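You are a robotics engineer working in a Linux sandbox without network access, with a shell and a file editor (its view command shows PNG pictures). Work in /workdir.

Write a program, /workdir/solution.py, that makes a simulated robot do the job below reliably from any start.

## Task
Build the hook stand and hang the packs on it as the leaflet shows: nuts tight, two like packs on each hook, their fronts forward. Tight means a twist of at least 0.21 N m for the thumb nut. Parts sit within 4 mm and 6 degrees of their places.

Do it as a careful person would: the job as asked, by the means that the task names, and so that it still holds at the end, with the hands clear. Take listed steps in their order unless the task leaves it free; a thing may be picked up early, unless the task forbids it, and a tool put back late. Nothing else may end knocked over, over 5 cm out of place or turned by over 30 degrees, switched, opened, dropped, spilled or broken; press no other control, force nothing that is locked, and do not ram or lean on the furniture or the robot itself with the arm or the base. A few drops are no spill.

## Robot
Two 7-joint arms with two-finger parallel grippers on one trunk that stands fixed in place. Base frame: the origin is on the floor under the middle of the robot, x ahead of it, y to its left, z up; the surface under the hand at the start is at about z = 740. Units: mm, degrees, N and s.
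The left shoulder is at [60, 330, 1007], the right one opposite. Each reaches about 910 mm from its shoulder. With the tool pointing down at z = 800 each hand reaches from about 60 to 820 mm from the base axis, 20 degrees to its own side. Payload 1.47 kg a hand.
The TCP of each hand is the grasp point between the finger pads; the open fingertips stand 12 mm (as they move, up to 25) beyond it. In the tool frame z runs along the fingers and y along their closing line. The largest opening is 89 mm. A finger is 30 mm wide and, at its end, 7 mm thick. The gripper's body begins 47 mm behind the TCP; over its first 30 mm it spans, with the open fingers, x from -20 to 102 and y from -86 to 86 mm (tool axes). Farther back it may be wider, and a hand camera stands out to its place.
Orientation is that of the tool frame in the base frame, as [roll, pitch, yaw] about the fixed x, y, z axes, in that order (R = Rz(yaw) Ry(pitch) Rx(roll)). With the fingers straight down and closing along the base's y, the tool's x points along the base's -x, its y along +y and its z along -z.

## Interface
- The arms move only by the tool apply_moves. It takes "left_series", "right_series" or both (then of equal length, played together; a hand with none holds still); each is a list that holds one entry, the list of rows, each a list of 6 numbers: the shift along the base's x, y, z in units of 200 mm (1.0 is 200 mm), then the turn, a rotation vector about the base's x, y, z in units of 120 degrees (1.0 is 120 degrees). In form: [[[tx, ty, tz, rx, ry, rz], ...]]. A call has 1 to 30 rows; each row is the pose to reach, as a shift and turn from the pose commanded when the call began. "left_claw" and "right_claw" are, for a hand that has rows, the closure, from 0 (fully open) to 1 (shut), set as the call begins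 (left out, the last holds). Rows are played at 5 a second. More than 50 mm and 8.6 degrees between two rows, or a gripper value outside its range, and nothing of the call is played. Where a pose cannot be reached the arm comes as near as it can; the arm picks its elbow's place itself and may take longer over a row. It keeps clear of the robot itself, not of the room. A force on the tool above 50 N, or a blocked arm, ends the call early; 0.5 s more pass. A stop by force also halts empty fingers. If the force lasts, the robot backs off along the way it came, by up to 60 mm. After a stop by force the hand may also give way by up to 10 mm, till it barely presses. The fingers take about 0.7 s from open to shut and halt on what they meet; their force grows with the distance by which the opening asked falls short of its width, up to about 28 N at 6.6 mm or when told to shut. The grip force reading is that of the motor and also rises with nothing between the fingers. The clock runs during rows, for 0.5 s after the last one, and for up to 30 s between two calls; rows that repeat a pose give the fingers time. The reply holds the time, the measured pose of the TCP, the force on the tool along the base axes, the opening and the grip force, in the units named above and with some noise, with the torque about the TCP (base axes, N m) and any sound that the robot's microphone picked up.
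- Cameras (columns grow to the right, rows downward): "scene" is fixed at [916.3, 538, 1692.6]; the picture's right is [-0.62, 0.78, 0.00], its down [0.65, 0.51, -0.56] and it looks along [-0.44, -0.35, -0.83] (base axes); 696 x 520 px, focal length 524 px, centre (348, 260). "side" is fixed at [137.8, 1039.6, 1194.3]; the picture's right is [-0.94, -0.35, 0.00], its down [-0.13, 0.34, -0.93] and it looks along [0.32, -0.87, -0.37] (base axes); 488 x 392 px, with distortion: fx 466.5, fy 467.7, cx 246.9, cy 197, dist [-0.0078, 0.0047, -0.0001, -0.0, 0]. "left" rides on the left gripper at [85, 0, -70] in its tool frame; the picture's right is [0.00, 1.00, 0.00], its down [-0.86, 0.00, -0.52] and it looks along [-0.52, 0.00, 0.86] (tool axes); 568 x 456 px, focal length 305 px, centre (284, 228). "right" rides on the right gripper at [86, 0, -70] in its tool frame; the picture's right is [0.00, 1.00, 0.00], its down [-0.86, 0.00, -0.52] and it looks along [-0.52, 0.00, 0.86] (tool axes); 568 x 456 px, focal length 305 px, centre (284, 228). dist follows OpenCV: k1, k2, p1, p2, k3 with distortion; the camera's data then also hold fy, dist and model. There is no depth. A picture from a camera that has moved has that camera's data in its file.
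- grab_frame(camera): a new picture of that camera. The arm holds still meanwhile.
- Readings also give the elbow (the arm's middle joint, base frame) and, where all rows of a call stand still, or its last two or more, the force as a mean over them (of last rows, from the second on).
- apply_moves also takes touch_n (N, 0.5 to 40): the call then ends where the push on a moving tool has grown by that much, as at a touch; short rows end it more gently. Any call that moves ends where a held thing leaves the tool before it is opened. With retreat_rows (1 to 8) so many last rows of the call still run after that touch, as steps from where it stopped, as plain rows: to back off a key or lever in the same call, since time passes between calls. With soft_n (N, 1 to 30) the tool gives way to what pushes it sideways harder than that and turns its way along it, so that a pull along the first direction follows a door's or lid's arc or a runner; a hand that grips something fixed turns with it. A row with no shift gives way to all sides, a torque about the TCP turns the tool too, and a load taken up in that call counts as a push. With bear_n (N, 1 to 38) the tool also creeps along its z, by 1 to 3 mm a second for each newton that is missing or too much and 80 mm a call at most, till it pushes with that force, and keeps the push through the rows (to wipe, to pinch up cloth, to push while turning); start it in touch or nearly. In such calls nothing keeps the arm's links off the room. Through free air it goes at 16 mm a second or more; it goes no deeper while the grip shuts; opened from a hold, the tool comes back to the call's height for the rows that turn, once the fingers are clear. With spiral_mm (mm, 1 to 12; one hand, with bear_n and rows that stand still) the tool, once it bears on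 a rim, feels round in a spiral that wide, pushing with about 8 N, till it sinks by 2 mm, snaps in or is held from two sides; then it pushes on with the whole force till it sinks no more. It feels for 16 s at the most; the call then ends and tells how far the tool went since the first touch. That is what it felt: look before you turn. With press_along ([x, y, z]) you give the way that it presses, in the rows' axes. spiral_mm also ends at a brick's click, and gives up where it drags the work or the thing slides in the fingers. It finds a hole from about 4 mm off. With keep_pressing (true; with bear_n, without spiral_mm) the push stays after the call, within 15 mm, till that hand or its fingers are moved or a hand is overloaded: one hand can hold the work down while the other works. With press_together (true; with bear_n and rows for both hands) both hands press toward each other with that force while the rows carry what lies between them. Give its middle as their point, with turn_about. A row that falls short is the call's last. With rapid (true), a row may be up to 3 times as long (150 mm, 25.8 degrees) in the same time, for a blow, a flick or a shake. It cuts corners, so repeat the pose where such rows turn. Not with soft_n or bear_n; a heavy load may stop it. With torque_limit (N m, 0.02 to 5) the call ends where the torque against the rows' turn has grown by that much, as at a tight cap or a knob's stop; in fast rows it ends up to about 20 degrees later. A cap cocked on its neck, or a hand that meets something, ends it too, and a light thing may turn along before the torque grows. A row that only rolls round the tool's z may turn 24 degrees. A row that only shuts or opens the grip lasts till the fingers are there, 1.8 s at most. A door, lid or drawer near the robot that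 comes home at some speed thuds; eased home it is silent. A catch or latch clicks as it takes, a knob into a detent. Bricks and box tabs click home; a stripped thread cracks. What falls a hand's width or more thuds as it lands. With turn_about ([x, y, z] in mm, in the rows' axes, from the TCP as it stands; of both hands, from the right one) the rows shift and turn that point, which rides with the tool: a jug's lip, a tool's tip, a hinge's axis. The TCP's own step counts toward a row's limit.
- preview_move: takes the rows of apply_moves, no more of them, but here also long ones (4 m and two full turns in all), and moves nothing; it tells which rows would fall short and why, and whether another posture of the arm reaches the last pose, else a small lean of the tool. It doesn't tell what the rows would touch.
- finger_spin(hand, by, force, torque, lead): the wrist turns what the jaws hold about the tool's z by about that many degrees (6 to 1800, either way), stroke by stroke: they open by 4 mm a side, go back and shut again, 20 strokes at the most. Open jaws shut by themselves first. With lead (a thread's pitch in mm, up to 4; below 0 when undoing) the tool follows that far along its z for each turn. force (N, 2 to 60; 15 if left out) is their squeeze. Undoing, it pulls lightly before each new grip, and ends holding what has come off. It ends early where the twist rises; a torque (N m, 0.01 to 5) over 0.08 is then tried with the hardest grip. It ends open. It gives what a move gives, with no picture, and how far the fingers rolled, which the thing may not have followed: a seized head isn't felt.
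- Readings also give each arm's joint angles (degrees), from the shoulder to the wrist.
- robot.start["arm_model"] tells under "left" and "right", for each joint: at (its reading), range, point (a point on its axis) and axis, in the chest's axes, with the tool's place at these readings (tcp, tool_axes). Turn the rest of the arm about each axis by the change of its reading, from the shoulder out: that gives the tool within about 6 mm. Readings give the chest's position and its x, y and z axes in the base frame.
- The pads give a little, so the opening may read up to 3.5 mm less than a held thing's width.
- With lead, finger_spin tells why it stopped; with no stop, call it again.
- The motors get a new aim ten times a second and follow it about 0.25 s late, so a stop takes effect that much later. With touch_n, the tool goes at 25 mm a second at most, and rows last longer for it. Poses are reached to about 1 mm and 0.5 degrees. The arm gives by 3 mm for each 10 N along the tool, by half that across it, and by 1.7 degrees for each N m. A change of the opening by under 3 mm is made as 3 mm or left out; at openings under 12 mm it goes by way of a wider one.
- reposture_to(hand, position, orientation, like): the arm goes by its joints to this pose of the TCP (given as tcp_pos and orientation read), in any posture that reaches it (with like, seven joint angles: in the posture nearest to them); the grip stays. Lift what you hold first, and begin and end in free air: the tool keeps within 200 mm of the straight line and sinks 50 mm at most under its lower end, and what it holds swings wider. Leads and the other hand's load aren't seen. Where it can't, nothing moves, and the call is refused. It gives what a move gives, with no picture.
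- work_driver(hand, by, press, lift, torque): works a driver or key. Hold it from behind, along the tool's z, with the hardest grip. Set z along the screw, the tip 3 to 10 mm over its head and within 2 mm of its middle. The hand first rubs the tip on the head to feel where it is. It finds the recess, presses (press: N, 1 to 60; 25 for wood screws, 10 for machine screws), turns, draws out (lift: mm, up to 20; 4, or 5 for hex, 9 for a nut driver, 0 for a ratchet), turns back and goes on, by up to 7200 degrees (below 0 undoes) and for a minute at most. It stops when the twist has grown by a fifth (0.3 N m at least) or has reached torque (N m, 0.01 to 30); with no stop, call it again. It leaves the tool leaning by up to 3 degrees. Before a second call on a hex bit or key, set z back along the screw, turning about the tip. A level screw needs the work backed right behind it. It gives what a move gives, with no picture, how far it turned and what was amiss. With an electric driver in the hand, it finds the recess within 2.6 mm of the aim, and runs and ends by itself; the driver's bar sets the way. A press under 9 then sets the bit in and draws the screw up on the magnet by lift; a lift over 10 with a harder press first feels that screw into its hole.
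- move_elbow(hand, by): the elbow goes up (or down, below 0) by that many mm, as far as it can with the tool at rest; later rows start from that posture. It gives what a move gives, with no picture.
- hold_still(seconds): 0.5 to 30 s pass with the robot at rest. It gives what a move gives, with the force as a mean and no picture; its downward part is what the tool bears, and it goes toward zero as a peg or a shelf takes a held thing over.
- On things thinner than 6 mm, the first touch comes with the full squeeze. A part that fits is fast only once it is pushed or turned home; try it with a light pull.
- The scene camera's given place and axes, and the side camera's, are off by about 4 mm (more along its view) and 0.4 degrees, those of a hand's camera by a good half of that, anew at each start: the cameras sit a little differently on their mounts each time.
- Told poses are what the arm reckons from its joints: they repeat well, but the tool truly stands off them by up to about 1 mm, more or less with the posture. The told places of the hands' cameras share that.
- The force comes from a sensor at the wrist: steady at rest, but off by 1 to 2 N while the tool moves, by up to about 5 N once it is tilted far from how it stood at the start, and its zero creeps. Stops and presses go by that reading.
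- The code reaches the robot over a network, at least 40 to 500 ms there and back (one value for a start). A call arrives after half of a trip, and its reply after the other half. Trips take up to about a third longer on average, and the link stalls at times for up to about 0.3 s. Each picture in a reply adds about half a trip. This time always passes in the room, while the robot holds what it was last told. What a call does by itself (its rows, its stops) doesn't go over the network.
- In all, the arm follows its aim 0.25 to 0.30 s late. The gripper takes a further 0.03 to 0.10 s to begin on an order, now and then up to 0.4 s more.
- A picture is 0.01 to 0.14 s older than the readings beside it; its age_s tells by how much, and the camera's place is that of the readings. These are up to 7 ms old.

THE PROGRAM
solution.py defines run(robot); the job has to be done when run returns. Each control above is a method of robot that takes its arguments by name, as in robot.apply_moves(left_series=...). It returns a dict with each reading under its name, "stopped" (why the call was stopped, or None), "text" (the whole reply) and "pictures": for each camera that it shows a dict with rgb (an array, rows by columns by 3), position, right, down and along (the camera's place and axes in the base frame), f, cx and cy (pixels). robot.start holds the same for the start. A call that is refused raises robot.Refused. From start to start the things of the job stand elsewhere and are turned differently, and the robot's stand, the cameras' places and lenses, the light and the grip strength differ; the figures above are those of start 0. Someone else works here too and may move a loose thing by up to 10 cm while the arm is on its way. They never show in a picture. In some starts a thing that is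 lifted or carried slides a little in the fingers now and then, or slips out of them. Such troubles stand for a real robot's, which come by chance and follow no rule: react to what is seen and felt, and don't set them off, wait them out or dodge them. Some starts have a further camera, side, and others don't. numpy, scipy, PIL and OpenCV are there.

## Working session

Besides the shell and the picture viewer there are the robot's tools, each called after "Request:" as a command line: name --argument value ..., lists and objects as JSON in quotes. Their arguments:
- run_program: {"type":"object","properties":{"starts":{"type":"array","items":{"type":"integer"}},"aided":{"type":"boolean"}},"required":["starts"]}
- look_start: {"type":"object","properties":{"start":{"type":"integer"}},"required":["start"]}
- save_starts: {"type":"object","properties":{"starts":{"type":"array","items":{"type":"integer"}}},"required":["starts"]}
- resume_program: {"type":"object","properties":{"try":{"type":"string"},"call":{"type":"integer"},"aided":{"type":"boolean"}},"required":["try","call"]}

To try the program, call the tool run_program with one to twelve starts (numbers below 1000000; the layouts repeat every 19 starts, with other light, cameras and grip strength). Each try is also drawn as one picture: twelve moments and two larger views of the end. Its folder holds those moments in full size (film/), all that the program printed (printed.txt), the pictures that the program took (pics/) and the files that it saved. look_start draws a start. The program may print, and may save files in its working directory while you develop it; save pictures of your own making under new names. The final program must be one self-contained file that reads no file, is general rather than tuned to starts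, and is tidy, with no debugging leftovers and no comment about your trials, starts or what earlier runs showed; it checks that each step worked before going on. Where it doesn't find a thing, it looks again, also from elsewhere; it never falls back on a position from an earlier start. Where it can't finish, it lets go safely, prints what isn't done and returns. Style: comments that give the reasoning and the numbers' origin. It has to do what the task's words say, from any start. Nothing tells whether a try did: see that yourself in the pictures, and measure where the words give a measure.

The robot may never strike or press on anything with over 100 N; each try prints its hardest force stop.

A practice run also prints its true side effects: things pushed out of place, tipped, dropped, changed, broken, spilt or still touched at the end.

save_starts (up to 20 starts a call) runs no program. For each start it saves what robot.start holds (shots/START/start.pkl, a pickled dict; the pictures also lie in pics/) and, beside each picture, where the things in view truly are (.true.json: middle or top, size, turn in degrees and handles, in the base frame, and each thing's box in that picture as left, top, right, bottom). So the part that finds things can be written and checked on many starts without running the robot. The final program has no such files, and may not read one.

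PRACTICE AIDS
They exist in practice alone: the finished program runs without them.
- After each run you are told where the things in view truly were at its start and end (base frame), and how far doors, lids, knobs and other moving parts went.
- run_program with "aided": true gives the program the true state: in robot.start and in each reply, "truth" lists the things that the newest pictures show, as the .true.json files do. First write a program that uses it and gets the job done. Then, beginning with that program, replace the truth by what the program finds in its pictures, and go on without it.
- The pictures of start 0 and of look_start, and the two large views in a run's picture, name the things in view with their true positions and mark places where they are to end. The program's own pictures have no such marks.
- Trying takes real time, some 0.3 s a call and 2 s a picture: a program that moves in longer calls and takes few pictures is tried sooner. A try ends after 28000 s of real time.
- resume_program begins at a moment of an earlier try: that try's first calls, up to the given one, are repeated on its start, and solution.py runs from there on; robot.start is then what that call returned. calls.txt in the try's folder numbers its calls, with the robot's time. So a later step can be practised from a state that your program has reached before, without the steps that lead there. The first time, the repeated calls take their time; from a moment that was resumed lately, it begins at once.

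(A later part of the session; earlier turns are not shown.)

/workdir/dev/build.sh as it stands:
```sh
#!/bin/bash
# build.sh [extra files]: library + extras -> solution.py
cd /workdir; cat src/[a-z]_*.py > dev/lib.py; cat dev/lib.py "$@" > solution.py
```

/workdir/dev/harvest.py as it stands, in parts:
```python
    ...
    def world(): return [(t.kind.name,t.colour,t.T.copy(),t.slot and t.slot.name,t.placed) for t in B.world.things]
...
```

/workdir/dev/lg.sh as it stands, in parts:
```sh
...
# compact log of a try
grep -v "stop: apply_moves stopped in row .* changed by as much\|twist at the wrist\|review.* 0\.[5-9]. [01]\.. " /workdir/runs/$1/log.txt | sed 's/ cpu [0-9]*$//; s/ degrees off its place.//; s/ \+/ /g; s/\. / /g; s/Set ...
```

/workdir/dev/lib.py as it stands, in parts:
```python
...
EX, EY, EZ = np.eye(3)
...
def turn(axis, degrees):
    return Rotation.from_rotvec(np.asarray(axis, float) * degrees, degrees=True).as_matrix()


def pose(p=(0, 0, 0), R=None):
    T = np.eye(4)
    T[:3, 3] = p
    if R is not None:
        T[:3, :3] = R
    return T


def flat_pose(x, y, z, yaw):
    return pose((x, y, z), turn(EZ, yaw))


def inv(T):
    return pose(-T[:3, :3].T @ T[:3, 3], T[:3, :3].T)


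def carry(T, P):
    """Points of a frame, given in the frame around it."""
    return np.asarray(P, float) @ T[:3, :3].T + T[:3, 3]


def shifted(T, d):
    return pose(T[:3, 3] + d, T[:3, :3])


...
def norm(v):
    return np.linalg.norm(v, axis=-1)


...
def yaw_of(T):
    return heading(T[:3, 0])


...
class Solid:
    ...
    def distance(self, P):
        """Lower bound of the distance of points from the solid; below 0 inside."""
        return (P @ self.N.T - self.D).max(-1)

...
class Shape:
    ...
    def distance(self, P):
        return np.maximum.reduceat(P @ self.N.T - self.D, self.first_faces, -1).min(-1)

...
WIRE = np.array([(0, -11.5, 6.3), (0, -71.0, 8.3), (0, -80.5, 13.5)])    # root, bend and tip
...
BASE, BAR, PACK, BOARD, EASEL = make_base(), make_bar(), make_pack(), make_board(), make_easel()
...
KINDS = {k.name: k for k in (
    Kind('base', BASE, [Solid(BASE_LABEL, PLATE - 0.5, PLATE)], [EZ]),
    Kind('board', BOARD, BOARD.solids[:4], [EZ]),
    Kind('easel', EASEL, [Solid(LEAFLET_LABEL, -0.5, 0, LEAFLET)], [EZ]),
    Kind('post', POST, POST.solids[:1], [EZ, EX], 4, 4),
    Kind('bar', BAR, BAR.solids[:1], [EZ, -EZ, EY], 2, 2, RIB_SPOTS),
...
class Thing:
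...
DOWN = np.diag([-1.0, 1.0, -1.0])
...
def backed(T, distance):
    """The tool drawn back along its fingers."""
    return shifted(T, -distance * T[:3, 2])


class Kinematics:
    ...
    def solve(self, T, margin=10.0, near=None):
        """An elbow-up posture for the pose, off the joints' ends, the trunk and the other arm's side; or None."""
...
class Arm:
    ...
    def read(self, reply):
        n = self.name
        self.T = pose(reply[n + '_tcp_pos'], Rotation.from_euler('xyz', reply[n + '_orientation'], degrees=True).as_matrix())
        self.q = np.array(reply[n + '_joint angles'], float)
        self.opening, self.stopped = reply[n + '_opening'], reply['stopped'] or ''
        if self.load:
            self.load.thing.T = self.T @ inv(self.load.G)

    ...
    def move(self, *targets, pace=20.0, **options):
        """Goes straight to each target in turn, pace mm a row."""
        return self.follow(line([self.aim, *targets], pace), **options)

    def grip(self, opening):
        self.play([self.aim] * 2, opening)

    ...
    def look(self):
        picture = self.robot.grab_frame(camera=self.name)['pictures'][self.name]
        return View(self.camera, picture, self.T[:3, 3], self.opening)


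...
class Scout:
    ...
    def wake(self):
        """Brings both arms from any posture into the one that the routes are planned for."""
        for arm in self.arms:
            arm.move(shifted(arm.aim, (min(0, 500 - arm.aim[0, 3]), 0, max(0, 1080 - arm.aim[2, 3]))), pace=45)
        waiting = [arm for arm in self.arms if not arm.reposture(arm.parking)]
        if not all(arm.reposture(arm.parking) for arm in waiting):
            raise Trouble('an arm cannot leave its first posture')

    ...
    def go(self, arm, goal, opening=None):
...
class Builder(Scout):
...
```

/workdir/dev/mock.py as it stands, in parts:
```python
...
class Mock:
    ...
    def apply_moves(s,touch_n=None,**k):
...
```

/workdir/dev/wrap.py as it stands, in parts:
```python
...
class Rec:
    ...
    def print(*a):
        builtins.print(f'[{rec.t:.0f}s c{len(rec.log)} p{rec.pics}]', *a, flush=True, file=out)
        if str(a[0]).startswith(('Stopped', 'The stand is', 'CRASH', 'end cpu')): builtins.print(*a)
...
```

```bash
cd /workdir && cat > dev/x5.py <<'EOF'


def run(robot):
    B = Builder(robot); B.wake(); arm = B.arms[0]
    th = robot.start['truth']; th = th['things'] if isinstance(th, dict) else th
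    c = np.mean([t['centre'] for t in th if 'post' in t['name']], 0); Bd = flat_pose(c[0], c[1], 740, -90)
    B.world.things.append(Thing(KINDS['board'], 'wood', Bd))
    out = open('log.txt', 'w')
    for t in th:
        if 'saddle' not in t['name'] or t['tilt'] > 20: continue
        T = flat_pose(t['centre'][0], t['centre'][1], t['foot_top_z'][0], t['yaw']) @ pose((0, 36, 0))
        w = carry(inv(Bd) @ T, np.linspace(WIRE[0], WIRE[2], 70))
        inside = BOARD.solids[1].distance(w) < 2.5
        if not inside.any(): continue
        print('inside from', np.flatnonzero(inside)[[0, -1]] + 11, 'heading', yaw_of(inv(Bd) @ T), file=out)
        tools = [T @ pose((0, 0, 38), turn(EZ, a) @ DOWN) for a in (0, 180)]
        tool = min((X for X in tools if arm.joints.solve(X) is not None), key=lambda X: abs(arm.joints.solve(X)[6]))
        B.go(arm, backed(tool, 150), 39); arm.move(backed(tool, 30)); arm.move(tool, pace=5, touch_n=5); arm.grip(14)
        arm.move(shifted(arm.aim, 1.5 * EZ)); A = arm.aim
        for d in range(3, 75, 3):
            rows = [np.r_[(shifted(A, d * T[:3, 1])[:3, 3] - arm.aim[:3, 3]) / 200, 0, 0, 0].tolist()]
            r = robot.apply_moves(left_series=[rows * 2]); arm.read(r); arm.aim = shifted(A, d * T[:3, 1])
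            F = np.array(r['left_wrist_force']) @ T[:3, :3]
            print(d, F.round(1), ((arm.T[:3, 3] - A[:3, 3]) @ T[:3, :3]).round(1), arm.opening, arm.stopped[:60], file=out)
            if norm(F) > 35 or arm.stopped: arm.aim = arm.T; break
        arm.look(); arm.grip(39); arm.move(backed(arm.aim, 150))
EOF
bash dev/build.sh dev/x5.py
```

```text
(no output)
```

Request:
run_program --starts '[2,5,16]' --aided true

```text
start 2: the program ran to its end; ended at 35 s after 24 calls; force stops 0; side effects: none; picture: runs/014_start2/film.png
truly, at the start (base frame, mm): hook stand base middle [529.0, -79.0, 759.0], turned -87.0 degrees; square post middle [605.0, 300.0, 827.0], turned -90.0 degrees; square post middle [605.0, 230.0, 827.0], turned -90.0 degrees; crossbar middle [390.0, -137.0, 752.0], turned -88.0 degrees; saddle hook middle [484.0, 178.0, 764.0], turned -130.0 degrees; hair tie pack middle [586.0, -350.0, 789.0], turned -68.0 degrees; hair tie pack middle [442.0, -426.0, 789.0], turned 3.0 degrees; saddle hook middle [331.0, -13.0, 756.0], turned 176.0 degrees; hair clip pack middle [442.0, -542.0, 789.0], turned 25.0 degrees; hair clip pack middle [652.0, -282.0, 789.0], turned 104.0 degrees; saddle hook middle [701.0, 213.0, 756.0], turned 82.0 degrees; shower cap pack middle [596.0, -442.0, 789.0], turned -58.0 degrees; shower cap pack middle [688.0, -457.0, 789.0], turned -10.0 degrees; saddle hook middle [585.0, 413.0, 756.0], turned -140.0 degrees; hair net pack middle [474.0, -360.0, 789.0], turned -167.0 degrees; hair net pack middle [529.0, -433.0, 789.0], turned -94.0 degrees
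truly, at the end (base frame, mm): hook stand base middle [529.0, -79.0, 759.0], turned -87.0 degrees; square post middle [605.0, 300.0, 827.0], turned -90.0 degrees; square post middle [605.0, 230.0, 827.0], turned -90.0 degrees; crossbar middle [390.0, -137.0, 752.0], turned -88.0 degrees; saddle hook middle [484.0, 120.0, 755.0], turned 60.0 degrees; hair tie pack middle [586.0, -350.0, 789.0], turned -68.0 degrees; hair tie pack middle [442.0, -426.0, 789.0], turned 3.0 degrees; saddle hook middle [331.0, -13.0, 756.0], turned 176.0 degrees; hair clip pack middle [442.0, -542.0, 789.0], turned 25.0 degrees; hair clip pack middle [652.0, -282.0, 789.0], turned 104.0 degrees; saddle hook middle [701.0, 213.0, 756.0], turned 82.0 degrees; shower cap pack middle [596.0, -442.0, 789.0], turned -58.0 degrees; shower cap pack middle [688.0, -457.0, 789.0], turned -10.0 degrees; saddle hook middle [585.0, 413.0, 756.0], turned -140.0 degrees; hair net pack middle [474.0, -360.0, 789.0], turned -167.0 degrees; hair net pack middle [529.0, -433.0, 789.0], turned -94.0 degrees

start 5: the program ran to its end; ended at 55 s after 35 calls; force stops 1, the hardest at 50 N; side effects: none; picture: runs/014_start5/film.png
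truly, at the start (base frame, mm): hook stand base middle [462.0, 30.0, 759.0], turned -89.0 degrees; square post middle [555.0, 400.0, 827.0], turned -90.0 degrees; square post middle [555.0, 330.0, 827.0], turned -90.0 degrees; crossbar middle [340.0, -48.0, 752.0], turned -85.0 degrees; saddle hook middle [440.0, 403.0, 764.0], turned -115.0 degrees; hair tie pack middle [364.0, -436.0, 789.0], turned -152.0 degrees; hair tie pack middle [343.0, -252.0, 789.0], turned 75.0 degrees; saddle hook middle [397.0, 303.0, 764.0], turned 103.0 degrees; hair clip pack middle [467.0, -259.0, 789.0], turned 92.0 degrees; hair clip pack middle [279.0, -149.0, 789.0], turned 121.0 degrees; saddle hook middle [260.0, 232.0, 756.0], turned -174.0 degrees; shower cap pack middle [443.0, -199.0, 789.0], turned 166.0 degrees; shower cap pack middle [400.0, -323.0, 789.0], turned 124.0 degrees; saddle hook middle [524.0, 507.0, 756.0], turned -125.0 degrees; hair net pack middle [527.0, -241.0, 789.0], turned 93.0 degrees; hair net pack middle [596.0, -2.0, 789.0], turned 106.0 degrees
truly, at the end (base frame, mm): hook stand base middle [462.0, 30.0, 759.0], turned -89.0 degrees; square post middle [555.0, 400.0, 827.0], turned -90.0 degrees; square post middle [555.0, 330.0, 827.0], turned -90.0 degrees; crossbar middle [340.0, -48.0, 752.0], turned -85.0 degrees; saddle hook middle [408.0, 366.0, 758.0], turned 36.0 degrees; hair tie pack middle [364.0, -436.0, 789.0], turned -152.0 degrees; hair tie pack middle [343.0, -252.0, 789.0], turned 75.0 degrees; saddle hook middle [370.0, 299.0, 764.0], turned 115.0 degrees; hair clip pack middle [467.0, -259.0, 789.0], turned 92.0 degrees; hair clip pack middle [279.0, -149.0, 789.0], turned 121.0 degrees; saddle hook middle [260.0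, 232.0, 756.0], turned -174.0 degrees; shower cap pack middle [443.0, -199.0, 789.0], turned 166.0 degrees; shower cap pack middle [400.0, -323.0, 789.0], turned 124.0 degrees; saddle hook middle [524.0, 507.0, 756.0], turned -125.0 degrees; hair net pack middle [527.0, -241.0, 789.0], turned 93.0 degrees; hair net pack middle [596.0, -2.0, 789.0], turned 106.0 degrees

start 16: the program ran to its end; ended at 53 s after 37 calls; force stops 1, the hardest at 50 N; side effects: none; picture: runs/014_start16/film.png
truly, at the start (base frame, mm): hook stand base middle [561.0, -20.0, 759.0], turned -87.0 degrees; square post middle [605.0, 400.0, 827.0], turned -90.0 degrees; square post middle [605.0, 330.0, 827.0], turned -90.0 degrees; crossbar middle [384.0, -34.0, 752.0], turned 76.0 degrees; saddle hook middle [521.0, 234.0, 764.0], turned -62.0 degrees; hair tie pack middle [369.0, -336.0, 789.0], turned 101.0 degrees; hair tie pack middle [626.0, -248.0, 789.0], turned 15.0 degrees; saddle hook middle [634.0, 467.0, 756.0], turned 55.0 degrees; hair clip pack middle [530.0, -340.0, 789.0], turned -43.0 degrees; hair clip pack middle [506.0, -254.0, 789.0], turned -176.0 degrees; saddle hook middle [481.0, 311.0, 764.0], turned 87.0 degrees; shower cap pack middle [607.0, -313.0, 789.0], turned 42.0 degrees; shower cap pack middle [510.0, -494.0, 789.0], turned -20.0 degrees; saddle hook middle [521.0, 434.0, 764.0], turned -156.0 degrees; hair net pack middle [643.0, -385.0, 789.0], turned 126.0 degrees; hair net pack middle [423.0, -426.0, 789.0], turned 114.0 degrees
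truly, at the end (base frame, mm): hook stand base middle [561.0, -20.0, 759.0], turned -87.0 degrees; square post middle [605.0, 400.0, 827.0], turned -90.0 degrees; square post middle [605.0, 330.0, 827.0], turned -90.0 degrees; crossbar middle [384.0, -34.0, 752.0], turned 76.0 degrees; saddle hook middle [521.0, 234.0, 764.0], turned -62.0 degrees; hair tie pack middle [369.0, -336.0, 789.0], turned 101.0 degrees; hair tie pack middle [626.0, -248.0, 789.0], turned 15.0 degrees; saddle hook middle [634.0, 467.0, 756.0], turned 55.0 degrees; hair clip pack middle [530.0, -340.0, 789.0], turned -43.0 degrees; hair clip pack middle [506.0, -254.0, 789.0], turned -176.0 degrees; saddle hook middle [448.0, 311.0, 764.0], turned 90.0 degrees; shower cap pack middle [607.0, -313.0, 789.0], turned 42.0 degrees; shower cap pack middle [510.0, -494.0, 789.0], turned -20.0 degrees; saddle hook middle [521.0, 434.0, 764.0], turned -156.0 degrees; hair net pack middle [643.0, -385.0, 789.0], turned 126.0 degrees; hair net pack middle [423.0, -426.0, 789.0], turned 114.0 degrees
```

```bash
cd /workdir && for s in 2 5 16; do cat runs/014_start$s/log.txt | sed 's/ \+/ /g' | paste - - ; done
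```

```text
inside from [41 66] heading -40.000000000000014	3 [ 0.7 -0.3 -0.3] [-0. 3. -0.1] 22.7 
6 [ 1.6 -3.3 0. ] [ 0.7 4.5 -0.9] 22.7 	9 [ 2.8 -5.5 0.4] [ 1.3 5.3 -1.6] 22.7 
12 [ 4.5 -10.3 2.5] [ 1.6 6.7 -1.4] 22.7 	15 [ 5.4 -13.4 3.5] [ 2.4 7.9 -1.5] 22.7 
18 [ 6.8 -17.3 5.9] [ 3. 9. -1.4] 23.2 	21 [ 8.2 -20.4 7.5] [ 4.6 11.1 -1.4] 23.2 
24 [ 9.9 -21.9 8.6] [ 5. 13.3 -1.6] 24.0 	27 [ 11.2 -23.3 9.7] [ 5.4 16.1 -1.4] 24.8 
30 [ 11.6 -25. 10.1] [ 6.3 17.9 -1.5] 25.1 	33 [ 12.7 -27.2 11. ] [ 6.9 20.5 -1.5] 25.7 
36 [ 13.9 -29.9 12.9] [ 7.7 22. -1.8] 26.5 	
inside from [47 68] heading -25.00000000000001	3 [ 1. -2.8 -0.2] [-0.2 1.3 0. ] 22.8 
6 [ 1. -6.6 -0.3] [ 0.9 2.1 -1.2] 22.8 	9 [ 2.2 -13.1 4.3] [ 0.8 2.6 -1.3] 22.8 
12 [ 2.7 -17.2 6.3] [ 0.8 2.8 -1.2] 22.8 	15 [ 4.1 -23. 9.4] [ 0.8 3.3 -1.2] 22.8 
18 [ 4.3 -26.7 11.1] [ 0.8 3.8 -1.3] 22.8 	21 [ 5.2 -32.9 14.4] [ 0.9 4.3 -1.3] 22.8 
inside from [49 69] heading -167.00000000000003	3 [-0. -2.7 -0.6] [-0. 1.5 0.2] 22.8 
6 [-0.7 -7. -1.7] [-0.6 2. 1.3] 22.8 	9 [ -0.6 -11.1 -2.5] [-1.3 2.3 1.9] 22.8 
12 [ -1.1 -15.7 -3.3] [-1.7 2.9 2.9] 22.8 	15 [ -1.9 -20.1 -3.7] [-2.8 3.3 4. ] 22.8 
18 [ -2.2 -25.7 -5.6] [-3.2 3.5 4.8] 22.8 	21 [ -3. -29.6 -6.4] [-4. 4.1 6.2] 22.8 
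24 [ -1.2 -35.8 -7.8] [-4.4 4.4 6.2] 22.8 	
inside from [15 34] heading 176.99999999999997	3 [ 1. -1.1 1.5] [0.2 2.2 0.6] 13.6 
6 [ 1. -1.7 2.9] [0. 5. 0.4] 13.6 	9 [ 1.2 -1.4 3.2] [-0.1 8.2 0.5] 13.6 
12 [ 0.9 -1. 1.7] [ 0.1 11. 0.5] 13.6 	15 [ 0. -0.4 0.7] [ 0.1 14.3 0.5] 13.6 
18 [ 0.4 -0.2 -0.3] [ 0.2 17.4 0.7] 13.6 	21 [ 0.4 -0.1 -0.2] [ 0.2 20.7 0.8] 13.6 
24 [ 0.2 -1.8 1.2] [-0. 23. 1.4] 14.1 	27 [-0.3 -2.3 3.1] [ 0.2 25.4 1.3] 14.1 
30 [-0.3 -2.2 3.2] [ 0.6 28.4 1.8] 14.1 	33 [-0.3 -2.3 3.5] [ 0.6 31.9 1.7] 14.1 
36 [ 0. -2. 3.7] [ 0.6 35.1 1.7] 14.1 	39 [ 0.5 -2.5 3. ] [ 0.5 37.5 1.6] 14.1 
42 [ 0.7 -1.9 3.4] [ 0.1 40.9 1.6] 14.1 	45 [-0.5 -0.8 4.1] [ 1.1 44.7 1.5] 14.1 
48 [ 0.9 -1.1 4. ] [ 1. 47.6 1.7] 14.1 	51 [-0.1 -2.1 3. ] [ 0.8 50.1 1.5] 14.1 
54 [ 0.1 -0.3 -0.1] [ 1.2 54.1 -0.3] 13.6 	57 [ 0.5 -0.3 -0.2] [ 1. 56.8 0. ] 13.6 
60 [ 0.4 -0.2 0. ] [ 1.1 59.2 0. ] 13.6 	63 [ 0.5 -0.2 0. ] [ 0.9 62.4 -0.1] 13.6 
66 [ 0.2 -0.3 0.2] [ 1.2 65.6 0. ] 13.6 	69 [ 0.3 -0.3 -0.2] [ 0.9 68.7 0.1] 13.6 
72 [ 0.5 -0.4 -0.1] [ 1.1 72.4 -0.1] 13.6 	
```

```bash
cd /workdir && wc -l src/*.py dev/*.py
```

```text
   216 src/a_geom.py
   173 src/b_parts.py
   163 src/c_fit.py
   300 src/d_find.py
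   200 src/e_arm.py
   419 src/f_plan.py
   268 src/g_scout.py
   282 src/h_build.py
    12 dev/calls.py
    63 dev/data.py
    30 dev/explib.py
    97 dev/fitlib.py
    61 dev/harvest.py
  2021 dev/lib.py
    18 dev/m1.py
    55 dev/m2.py
    26 dev/m3.py
     8 dev/mkworlds.py
   136 dev/mock.py
    45 dev/replay.py
    15 dev/sheet.py
    20 dev/t_12.py
    18 dev/t_find.py
    14 dev/t_grip.py
    30 dev/t_plan.py
    22 dev/t_rest.py
    22 dev/t_room.py
    15 dev/t_route.py
    33 dev/t_stock.py
    17 dev/vw.py
    47 dev/wrap.py
    53 dev/x1.py
    34 dev/x2.py
    59 dev/x3.py
    23 dev/x4.py
    26 dev/x5.py
    28 dev/xcommon.py
  5069 total
```

```bash
cd /workdir && cat src/a_*.py src/b_*.py
```

```text
import itertools

import cv2
import numpy as np
from scipy import ndimage
from scipy.spatial.transform import Rotation

EX, EY, EZ = np.eye(3)


# ---------------------------------------------------------------- poses (4 x 4 matrices, mm, degrees)

def turn(axis, degrees):
    return Rotation.from_rotvec(np.asarray(axis, float) * degrees, degrees=True).as_matrix()


def pose(p=(0, 0, 0), R=None):
    T = np.eye(4)
    T[:3, 3] = p
    if R is not None:
        T[:3, :3] = R
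    return T


def flat_pose(x, y, z, yaw):
    return pose((x, y, z), turn(EZ, yaw))


def inv(T):
    return pose(-T[:3, :3].T @ T[:3, 3], T[:3, :3].T)


def carry(T, P):
    """Points of a frame, given in the frame around it."""
    return np.asarray(P, float) @ T[:3, :3].T + T[:3, 3]


def shifted(T, d):
    return pose(T[:3, 3] + d, T[:3, :3])


def turned(T, R, about):
    return pose(about + R @ (T[:3, 3] - about), R @ T[:3, :3])


def rotvec(R):
    return Rotation.from_matrix(R).as_rotvec(degrees=True)


def from_rotvec(v):
    return Rotation.from_rotvec(v, degrees=True).as_matrix()


def norm(v):
    return np.linalg.norm(v, axis=-1)


def unit(v):
    v = np.asarray(v, float)
    return v / np.maximum(norm(v)[..., None], 1e-9)


def wrap(a, period=360.0):
    return (a + period / 2) % period - period / 2


def heading(v):
    return np.degrees(np.arctan2(v[1], v[0]))


def angle(a, b):
    return np.degrees(np.arccos(np.clip(unit(a) @ unit(b), -1, 1)))


def yaw_of(T):
    return heading(T[:3, 0])


def tilt_of(T):
    return angle(T[:3, 2], EZ)


def apart(A, B):
    """Distance and angle between two poses."""
    return norm(A[:3, 3] - B[:3, 3]), norm(rotvec(A[:3, :3] @ B[:3, :3].T))


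def between(A, B, share):
    return pose(A[:3, 3] + share * (B[:3, 3] - A[:3, 3]), from_rotvec(share * rotvec(B[:3, :3] @ A[:3, :3].T)) @ A[:3, :3])


def line(corners, mm, degrees=8.0):
    """Poses in even steps from the first corner (left out) through the others."""
    poses = []
    for A, B in zip(corners, corners[1:]):
        n = int(max(1, *np.ceil(np.array(apart(A, B)) / (mm, degrees))))
        poses += [between(A, B, i / n) for i in range(1, n + 1)]
    return poses


# ---------------------------------------------------------------- shapes

class Solid:
    """A convex prism: a counter-clockwise outline drawn out from z0 to z1, in the frame T."""

    def __init__(self, outline, z0, z1, T=np.eye(4), smooth=False):
        outline = np.asarray(outline, float)
        n = len(outline)
        side = unit(np.roll(outline, -1, 0) - outline)
        normals = np.vstack([np.c_[side[:, 1], -side[:, 0], np.zeros(n)], -EZ, EZ])
        self.V = carry(T, np.vstack([np.c_[outline, np.full(n, z)] for z in (z0, z1)]))
        self.N = normals @ T[:3, :3].T
        self.D = (self.V @ self.N.T).max(0)
        # An edge is (corner, corner, face, face, only seen as an outline).
        self.edges = []
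        for i in range(n):
            j = (i + 1) % n
            self.edges += [(i, j, i, n, False), (n + i, n + j, i, n + 1, False), (j, n + j, i, j, smooth)]

    def distance(self, P):
        """Lower bound of the distance of points from the solid; below 0 inside."""
        return (P @ self.N.T - self.D).max(-1)

    def entry(self, origin, rays, grow=0.0):
        """Where rays enter the solid, in units of their length; inf where they miss."""
        room = self.D + grow - self.N @ origin
        rate = rays @ self.N.T
        rate = np.where(np.abs(rate) < 1e-9, 1e-9, rate)
        t = room / rate
        near = np.where(rate < 0, t, 0.0).max(-1)
        far = np.where(rate > 0, t, np.inf).min(-1)
        return np.where(near < far, near, np.inf)


def rectangle(x0, x1, y0, y1):
    return [(x0, y0), (x1, y0), (x1, y1), (x0, y1)]


def circle(r, n=16):
    a = np.arange(n) * 2 * np.pi / n
    return np.c_[r * np.cos(a), r * np.sin(a)]


def box(x0, x1, y0, y1, z0, z1):
    return Solid(rectangle(x0, x1, y0, y1), z0, z1)


def rod(a, b, r):
    a, b = np.asarray(a, float), np.asarray(b, float)
    z = unit(b - a)
    x = unit(np.cross(z, np.eye(3)[np.argmin(np.abs(z))]))
    return Solid(circle(r), 0, norm(b - a), pose(a, np.c_[x, np.cross(z, x), z]), smooth=True)


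def drawn(outline, T):
    """Edges of an outline that lies in a face (the x-y plane of T): a print or the rim of a hole."""
    P = carry(T, np.c_[np.asarray(outline, float), np.zeros(len(outline))])
    return [(a, b, T[:3, 2], T[:3, 2], False) for a, b in zip(P, np.roll(P, -1, 0))]


class Shape:
    """Solids, with points strung along all edges that a picture may show."""

    def __init__(self, solids, lines=(), step=2.0, plain=()):
        self.solids = list(solids) + list(plain)
        self.V = np.vstack([s.V for s in self.solids])
        self.low, self.high = self.V.min(0), self.V.max(0)
        self.middle = (self.low + self.high) / 2
        self.radius = norm(self.V - self.middle).max()
        self.N, self.D = np.vstack([s.N for s in self.solids]), np.concatenate([s.D for s in self.solids])
        self.first_faces = np.cumsum([0] + [len(s.D) for s in self.solids[:-1]])
        # For clearances: points on every edge, 4 mm apart at the most.
        self.hull = np.unique(np.vstack([np.linspace(s.V[a], s.V[b], 2 + int(norm(s.V[a] - s.V[b]) / 4))
                                         for s in self.solids for a, b, *_ in s.edges]).round(1), axis=0)
        edges = [(s.V[a], s.V[b], s.N[f], s.N[g], smooth, s) for s in solids for a, b, f, g, smooth in s.edges]
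        rows = []
        for a, b, f, g, smooth, own in edges + [edge + (None,) for edge in lines]:
            n = max(1, int(round(norm(b - a) / step)))
            P = a + np.outer((np.arange(n) + 0.5) / n, b - a)
            keep = np.ones(n, bool)
            for other in self.solids if own else ():
                # Where two solids are joined there is no edge.
                if other is not own:
                    keep &= (other.distance(P + 0.2 * f) > 0.01) & (other.distance(P + 0.2 * g) > 0.01)
            rows += [np.r_[p, unit(b - a), f, g, smooth] for p in P[keep]]
        rows = np.array(rows).reshape(-1, 13)
        self.P, self.T, self.F, self.G = (rows[:, i:i + 3] for i in (0, 3, 6, 9))
        self.smooth = rows[:, 12] > 0

    def distance(self, P):
        return np.maximum.reduceat(P @ self.N.T - self.D, self.first_faces, -1).min(-1)

    def entry(self, T, origin, rays, grow=0.0):
        """As Solid.entry, for the shape standing at T."""
        o, rays = carry(inv(T), origin), rays @ T[:3, :3]
        t = np.full(len(rays), np.inf)
        near = norm(np.cross(self.middle - o, unit(rays))) < self.radius + 2 * max(grow, 0)
        if near.any():
            t[near] = np.min([s.entry(o, rays[near], grow) for s in self.solids], 0)
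        return t


def gap(a, A, b, B, enough):
    """The distance between the shapes a and b at the poses A and B, or enough if it is more than that."""
    M = inv(B) @ A
    if norm(carry(M, a.middle) - b.middle) < a.radius + b.radius + enough:
        for one, other, M in ((a, b, M), (b, a, inv(M))):
            P, near = carry(M, one.hull), max(enough, 0)
            P = P[((P > other.low - near) & (P < other.high + near)).all(1)]
            if len(P):
                enough = min(enough, other.distance(P).min())
    return enough


def lowest(shape, T):
    return (shape.V @ T[2, :3]).min() + T[2, 3]


# ---------------------------------------------------------------- the parts
# Sizes were measured in hand-camera pictures. In each part's frame z is up from its foot and -y is its front.

TABLE = 740.0
PLATE = 6.8                      # top of the base plate, on which the posts stand
SOCKET_X, SOCKET_Y, SOCKET_TOP = 146.0, 45.0, 39.0
POST_SHOULDER, POST_TOP = 127.5, 159.0
BAR_TOP = 20.0
HOOK_X = (-99.0, -33.0, 33.0, 99.0)            # middles between the bar's pairs of ribs
SADDLE_ROOF, SADDLE_TOP = 19.3, 32.0
WIRE = np.array([(0, -11.5, 6.3), (0, -71.0, 8.3), (0, -80.5, 13.5)])    # root, bend and tip
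WIRE_R = 2.5
NUT_TOP = 18.0
PACK_BOX, PACK_HOLE, HOLE_R = 70.0, 85.7, 6.0
COLOURS = ('pink', 'yellow', 'blue', 'purple')
ROWS = (-23.0, -63.0)            # the two rows of packs, from the bar's middle, as the leaflet's view from above has them
BOARD_TOP, HOLDER_X, RAIL_Y, RAIL_TOP = 8.0, 35.0, -135.0, 36.0

FACING_FRONT = np.c_[EX, EZ, -EY]              # a frame whose x-y plane is a front face
LEAFLET = pose(R=turn(EX, 60))                 # the sheet's plane on its easel
LEAFLET_LABEL = rectangle(48, 155, 19, 34)     # the base's label in the view from above, which is drawn to half size
BASE_LABEL = rectangle(-110, 110, -65, -35.2)
PACK_BACK = np.array([(-25.9, 10.9, 0), (25.9, 10.9, 0), (25.9, 10.9, PACK_BOX), (-25.9, 10.9, PACK_BOX)])


def make_base():
    solids = [box(-161.3, 161.3, -69.5, 69.5, 3, PLATE)]
    lines = drawn(BASE_LABEL, pose((0, 0, PLATE)))
    for x in (-SOCKET_X, SOCKET_X):
        solids.append(box(x - 12.5, x + 12.5, SOCKET_Y - 12.5, SOCKET_Y + 12.5, PLATE, SOCKET_TOP))
        lines += drawn(rectangle(-10.4, 10.4, -10.4, 10.4), pose((x, SOCKET_Y, SOCKET_TOP)))
    return Shape(solids, lines, 3.0)


def make_bar():
    solids = [box(-154, 154, -7.9, 7.9, 0, BAR_TOP)]
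    lines = []
    for x in (-SOCKET_X, SOCKET_X):
        lines += drawn(rectangle(-3.5, 3.5, -3.5, 3.5), pose((x, 0, BAR_TOP)))
    for middle, side in itertools.product(HOOK_X, (-14.5, 14.5)):
        x = middle + side
        rib = [(x - 2.9, BAR_TOP), (x + 2.9, BAR_TOP), (x + 1.1, 24.2), (x - 1.1, 24.2)]
        solids.append(Solid(rib, -7.9, 7.9, pose(R=FACING_FRONT)))
    return Shape(solids, lines, 2.5)


def make_saddle():
    return [box(-9.9, 9.9, -11.4, 11.4, SADDLE_ROOF, 31.7),
            box(-9.9, 9.9, -11.4, -8.6, 0, SADDLE_ROOF), box(-9.9, 9.9, 8.6, 11.4, 0, SADDLE_ROOF)]


def make_pack():
    lines = []
    for side in (0, 180):
        lines += drawn(circle(HOLE_R) + (0, PACK_HOLE), pose(R=turn(EZ, side)) @ pose((0, -1, 0), FACING_FRONT))
    return Shape([box(-25.9, 25.9, -10.9, 10.9, 0, PACK_BOX), box(-18.9, 18.9, -1, 1, PACK_BOX, 98.5)], lines)


def make_board():
    """The fixed board on which the posts come, with their two holders, a rail and two pins."""
    solids = [box(-68, 148, -260, 30, 0, BOARD_TOP), box(-58, 138, RAIL_Y - 7.5, RAIL_Y + 7.5, BOARD_TOP, RAIL_TOP)]
    solids += [box(x - 15, x + 15, -15, 15, BOARD_TOP, RAIL_TOP) for x in (-HOLDER_X, HOLDER_X)]
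    return Shape(solids, step=4.0, plain=[rod((108, y, BOARD_TOP), (108, y, 18), 2.5) for y in (0, -62)])


def make_easel():
    body = Solid([(2, 0), (200, 0), (165, 277), (160, 277)], -210, 210, pose(R=np.c_[EY, EZ, EX]))
    lines = sum((drawn(r, LEAFLET) for r in (rectangle(-210, 210, 7, 320), rectangle(22, 181, 17, 85.5), LEAFLET_LABEL)), [])
    return Shape([], lines, 6.0, plain=[body])


BASE, BAR, PACK, BOARD, EASEL = make_base(), make_bar(), make_pack(), make_board(), make_easel()
POST = Shape([box(-8, 8, -8, 8, 0, POST_SHOULDER), rod((0, 0, POST_SHOULDER), (0, 0, POST_TOP), 3)])
SADDLE = Shape(make_saddle(), step=1.5)
# The bright wire mirrors its surroundings, and its edges are only steady from close by.
HOOK = Shape(make_saddle(), step=1.5, plain=[rod(a, b, WIRE_R) for a, b in zip(WIRE, WIRE[1:])])
NEAR_HOOK = Shape(HOOK.solids, step=1.5)
NUT = Shape([rod((0, 0, 5), (0, 0, NUT_TOP), 13.5), rod((0, 0, 0), (0, 0, 5), 9)],
            drawn(circle(3.2, 12), pose((0, 0, NUT_TOP))) + drawn(circle(3.2, 12), pose(R=turn(EX, 180))), 1.5)


class Kind:
    """A sort of thing.

    marked: its solids that bear the colour it is sought by; ups: the axes that may point up when it lies at rest;
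    folds: how often its outline repeats round z; alike: how often the part itself does;
    spots: (points, their face's normal, +1 if they have the colour or -1 if not), which tell its sides apart.
    """

    def __init__(self, name, shape, marked, ups, folds=1, alike=1, spots=()):
        self.name, self.shape, self.marked, self.spots = name, shape, marked, spots
        self.loose = len(ups) > 1
        V = np.vstack([s.V for s in marked])
        self.middle = (V.min(0) + V.max(0)) / 2
        self.radius = norm(V - self.middle).max()
        self.rests = [from_rotvec(unit(np.cross(up, EZ) + 1e-6 * EX) * angle(up, EZ)) for up in ups]
        self.twins = [pose(R=turn(EZ, 360 * i / folds)) for i in range(folds)]
        self.alike = [pose(R=turn(EZ, 360 * i / alike)) for i in range(alike)]

    def resting(self, R, xy, level):
        """The pose with these axes that lies on the level, its middle over xy."""
        return pose(np.r_[xy - (R @ self.middle)[:2], level - self.loose * (self.shape.V @ R[2]).min()], R)

    def differ(self, A, B):
        """How far apart two poses look: mm at the middle, and degrees."""
        return norm(carry(A, self.middle) - carry(B, self.middle)), min(apart(A @ S, B)[1] for S in self.twins)


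# The bar's ribs are white. A pack's front has its full colour round a white disc, and its back is pale.
RIB_SPOTS = [([(x + d, y, z) for x in HOOK_X for d in (-14.5, 14.5)], normal, sign)
             for y, z, normal, sign in ((0, 22, EZ, -1), (0, 0, -EZ, 1), (-8, 8, -EY, 1), (8, 8, EY, 1))]
FACE_SPOTS = [(list(itertools.product((-21, -18, 18, 21), [11 * side], (18, 48, 52, 55))), side * EY, -side) for side in (-1, 1)]
KINDS = {k.name: k for k in (
    Kind('base', BASE, [Solid(BASE_LABEL, PLATE - 0.5, PLATE)], [EZ]),
    Kind('board', BOARD, BOARD.solids[:4], [EZ]),
    Kind('easel', EASEL, [Solid(LEAFLET_LABEL, -0.5, 0, LEAFLET)], [EZ]),
    Kind('post', POST, POST.solids[:1], [EZ, EX], 4, 4),
    Kind('bar', BAR, BAR.solids[:1], [EZ, -EZ, EY], 2, 2, RIB_SPOTS),
    Kind('nut', NUT, NUT.solids, [EZ, -EZ, EX], 12, 12),
    Kind('hook', HOOK, HOOK.solids[:3], [EZ, -EZ, EX, -EY], 2),
    Kind('pack', PACK, PACK.solids, [EZ, EY, -EY, EX, -EX], 2, 1, FACE_SPOTS))}


class Thing:
    def __init__(self, kind, colour, T):
        self.kind, self.shape, self.colour, self.T = kind, kind.shape, colour, T
        self.slot = None         # the slot that it is in, well seated or not
        self.placed = False      # whether it has been seen to sit as it should
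        self.seen_by = None      # the arm that has measured it; the two arms reckon about 1.5 mm apart

    def __str__(self):
        return f'{self.colour} pack' if self.shape is PACK else self.kind.name

    @property
    def middle(self):
        return carry(self.T, self.kind.middle)


# ---------------------------------------------------------------- the hand (tool frame)

OPEN = 89.0
DOWN = np.diag([-1.0, 1.0, -1.0])
# The hand camera's nominal place; the columns are the picture's right, down and along.
MOUNT = pose((85.6, 0, -70), np.c_[EY, unit((-0.856, 0, -0.517)), unit((-0.517, 0, 0.856))])
HANDS = {}


def fingertip(opening):
    """How far the fingertips stand beyond the TCP: they swing on 55 mm links, from 12 mm (open) to 25."""
    return np.sqrt(55.0 ** 2 - (35.5 - (OPEN - opening) / 2) ** 2) - 30.0


def hand_shape(opening):
    """Fingers, links, body, camera and wrist, as measured with the other hand's camera."""
    w = int(round(opening))
    if w not in HANDS:
        tip, y = fingertip(w), w / 2
        knuckle = (np.interp(w, (0, 18, 56, 89), (52, 60, 76, 87)), np.interp(w, (0, 18, 56, 89), (-40, -43, -55, -68)))
        link = [(y + 1, tip - 43), (min(y, 30), -60), (50, -86), (knuckle[0], knuckle[1] - 6), knuckle, (y + 13, tip - 42)]
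        link = cv2.convexHull(np.float32(link))[:, 0]
        solids = []
        for side in (0, 180):
            T = pose(R=turn(EZ, side))
            solids += [Solid(rectangle(-15, 15, y, y + 7), tip - 43, tip, T),
                       Solid(rectangle(-15, 15, y + 7, y + 13), tip - 43, tip - 13, T),
                       Solid(link, -14, 14, T @ pose(R=np.c_[EY, EZ, EX]))]
        solids += [Solid([(-38, -150), (38, -150), (27, -47), (-27, -47)], -53, 53, pose(R=FACING_FRONT)),
                   box(-57, -30, -27, 27, -120, -80), Solid(circle(52, 8), -260, -150),
                   Solid([(35, -130), (103, -88), (103, -54), (72, -54), (35, -115)], -16, 16, pose(R=FACING_FRONT))]
        HANDS[w] = Shape(solids, step=4.0), Shape(solids[:7], step=50.0)
    return HANDS[w]
```

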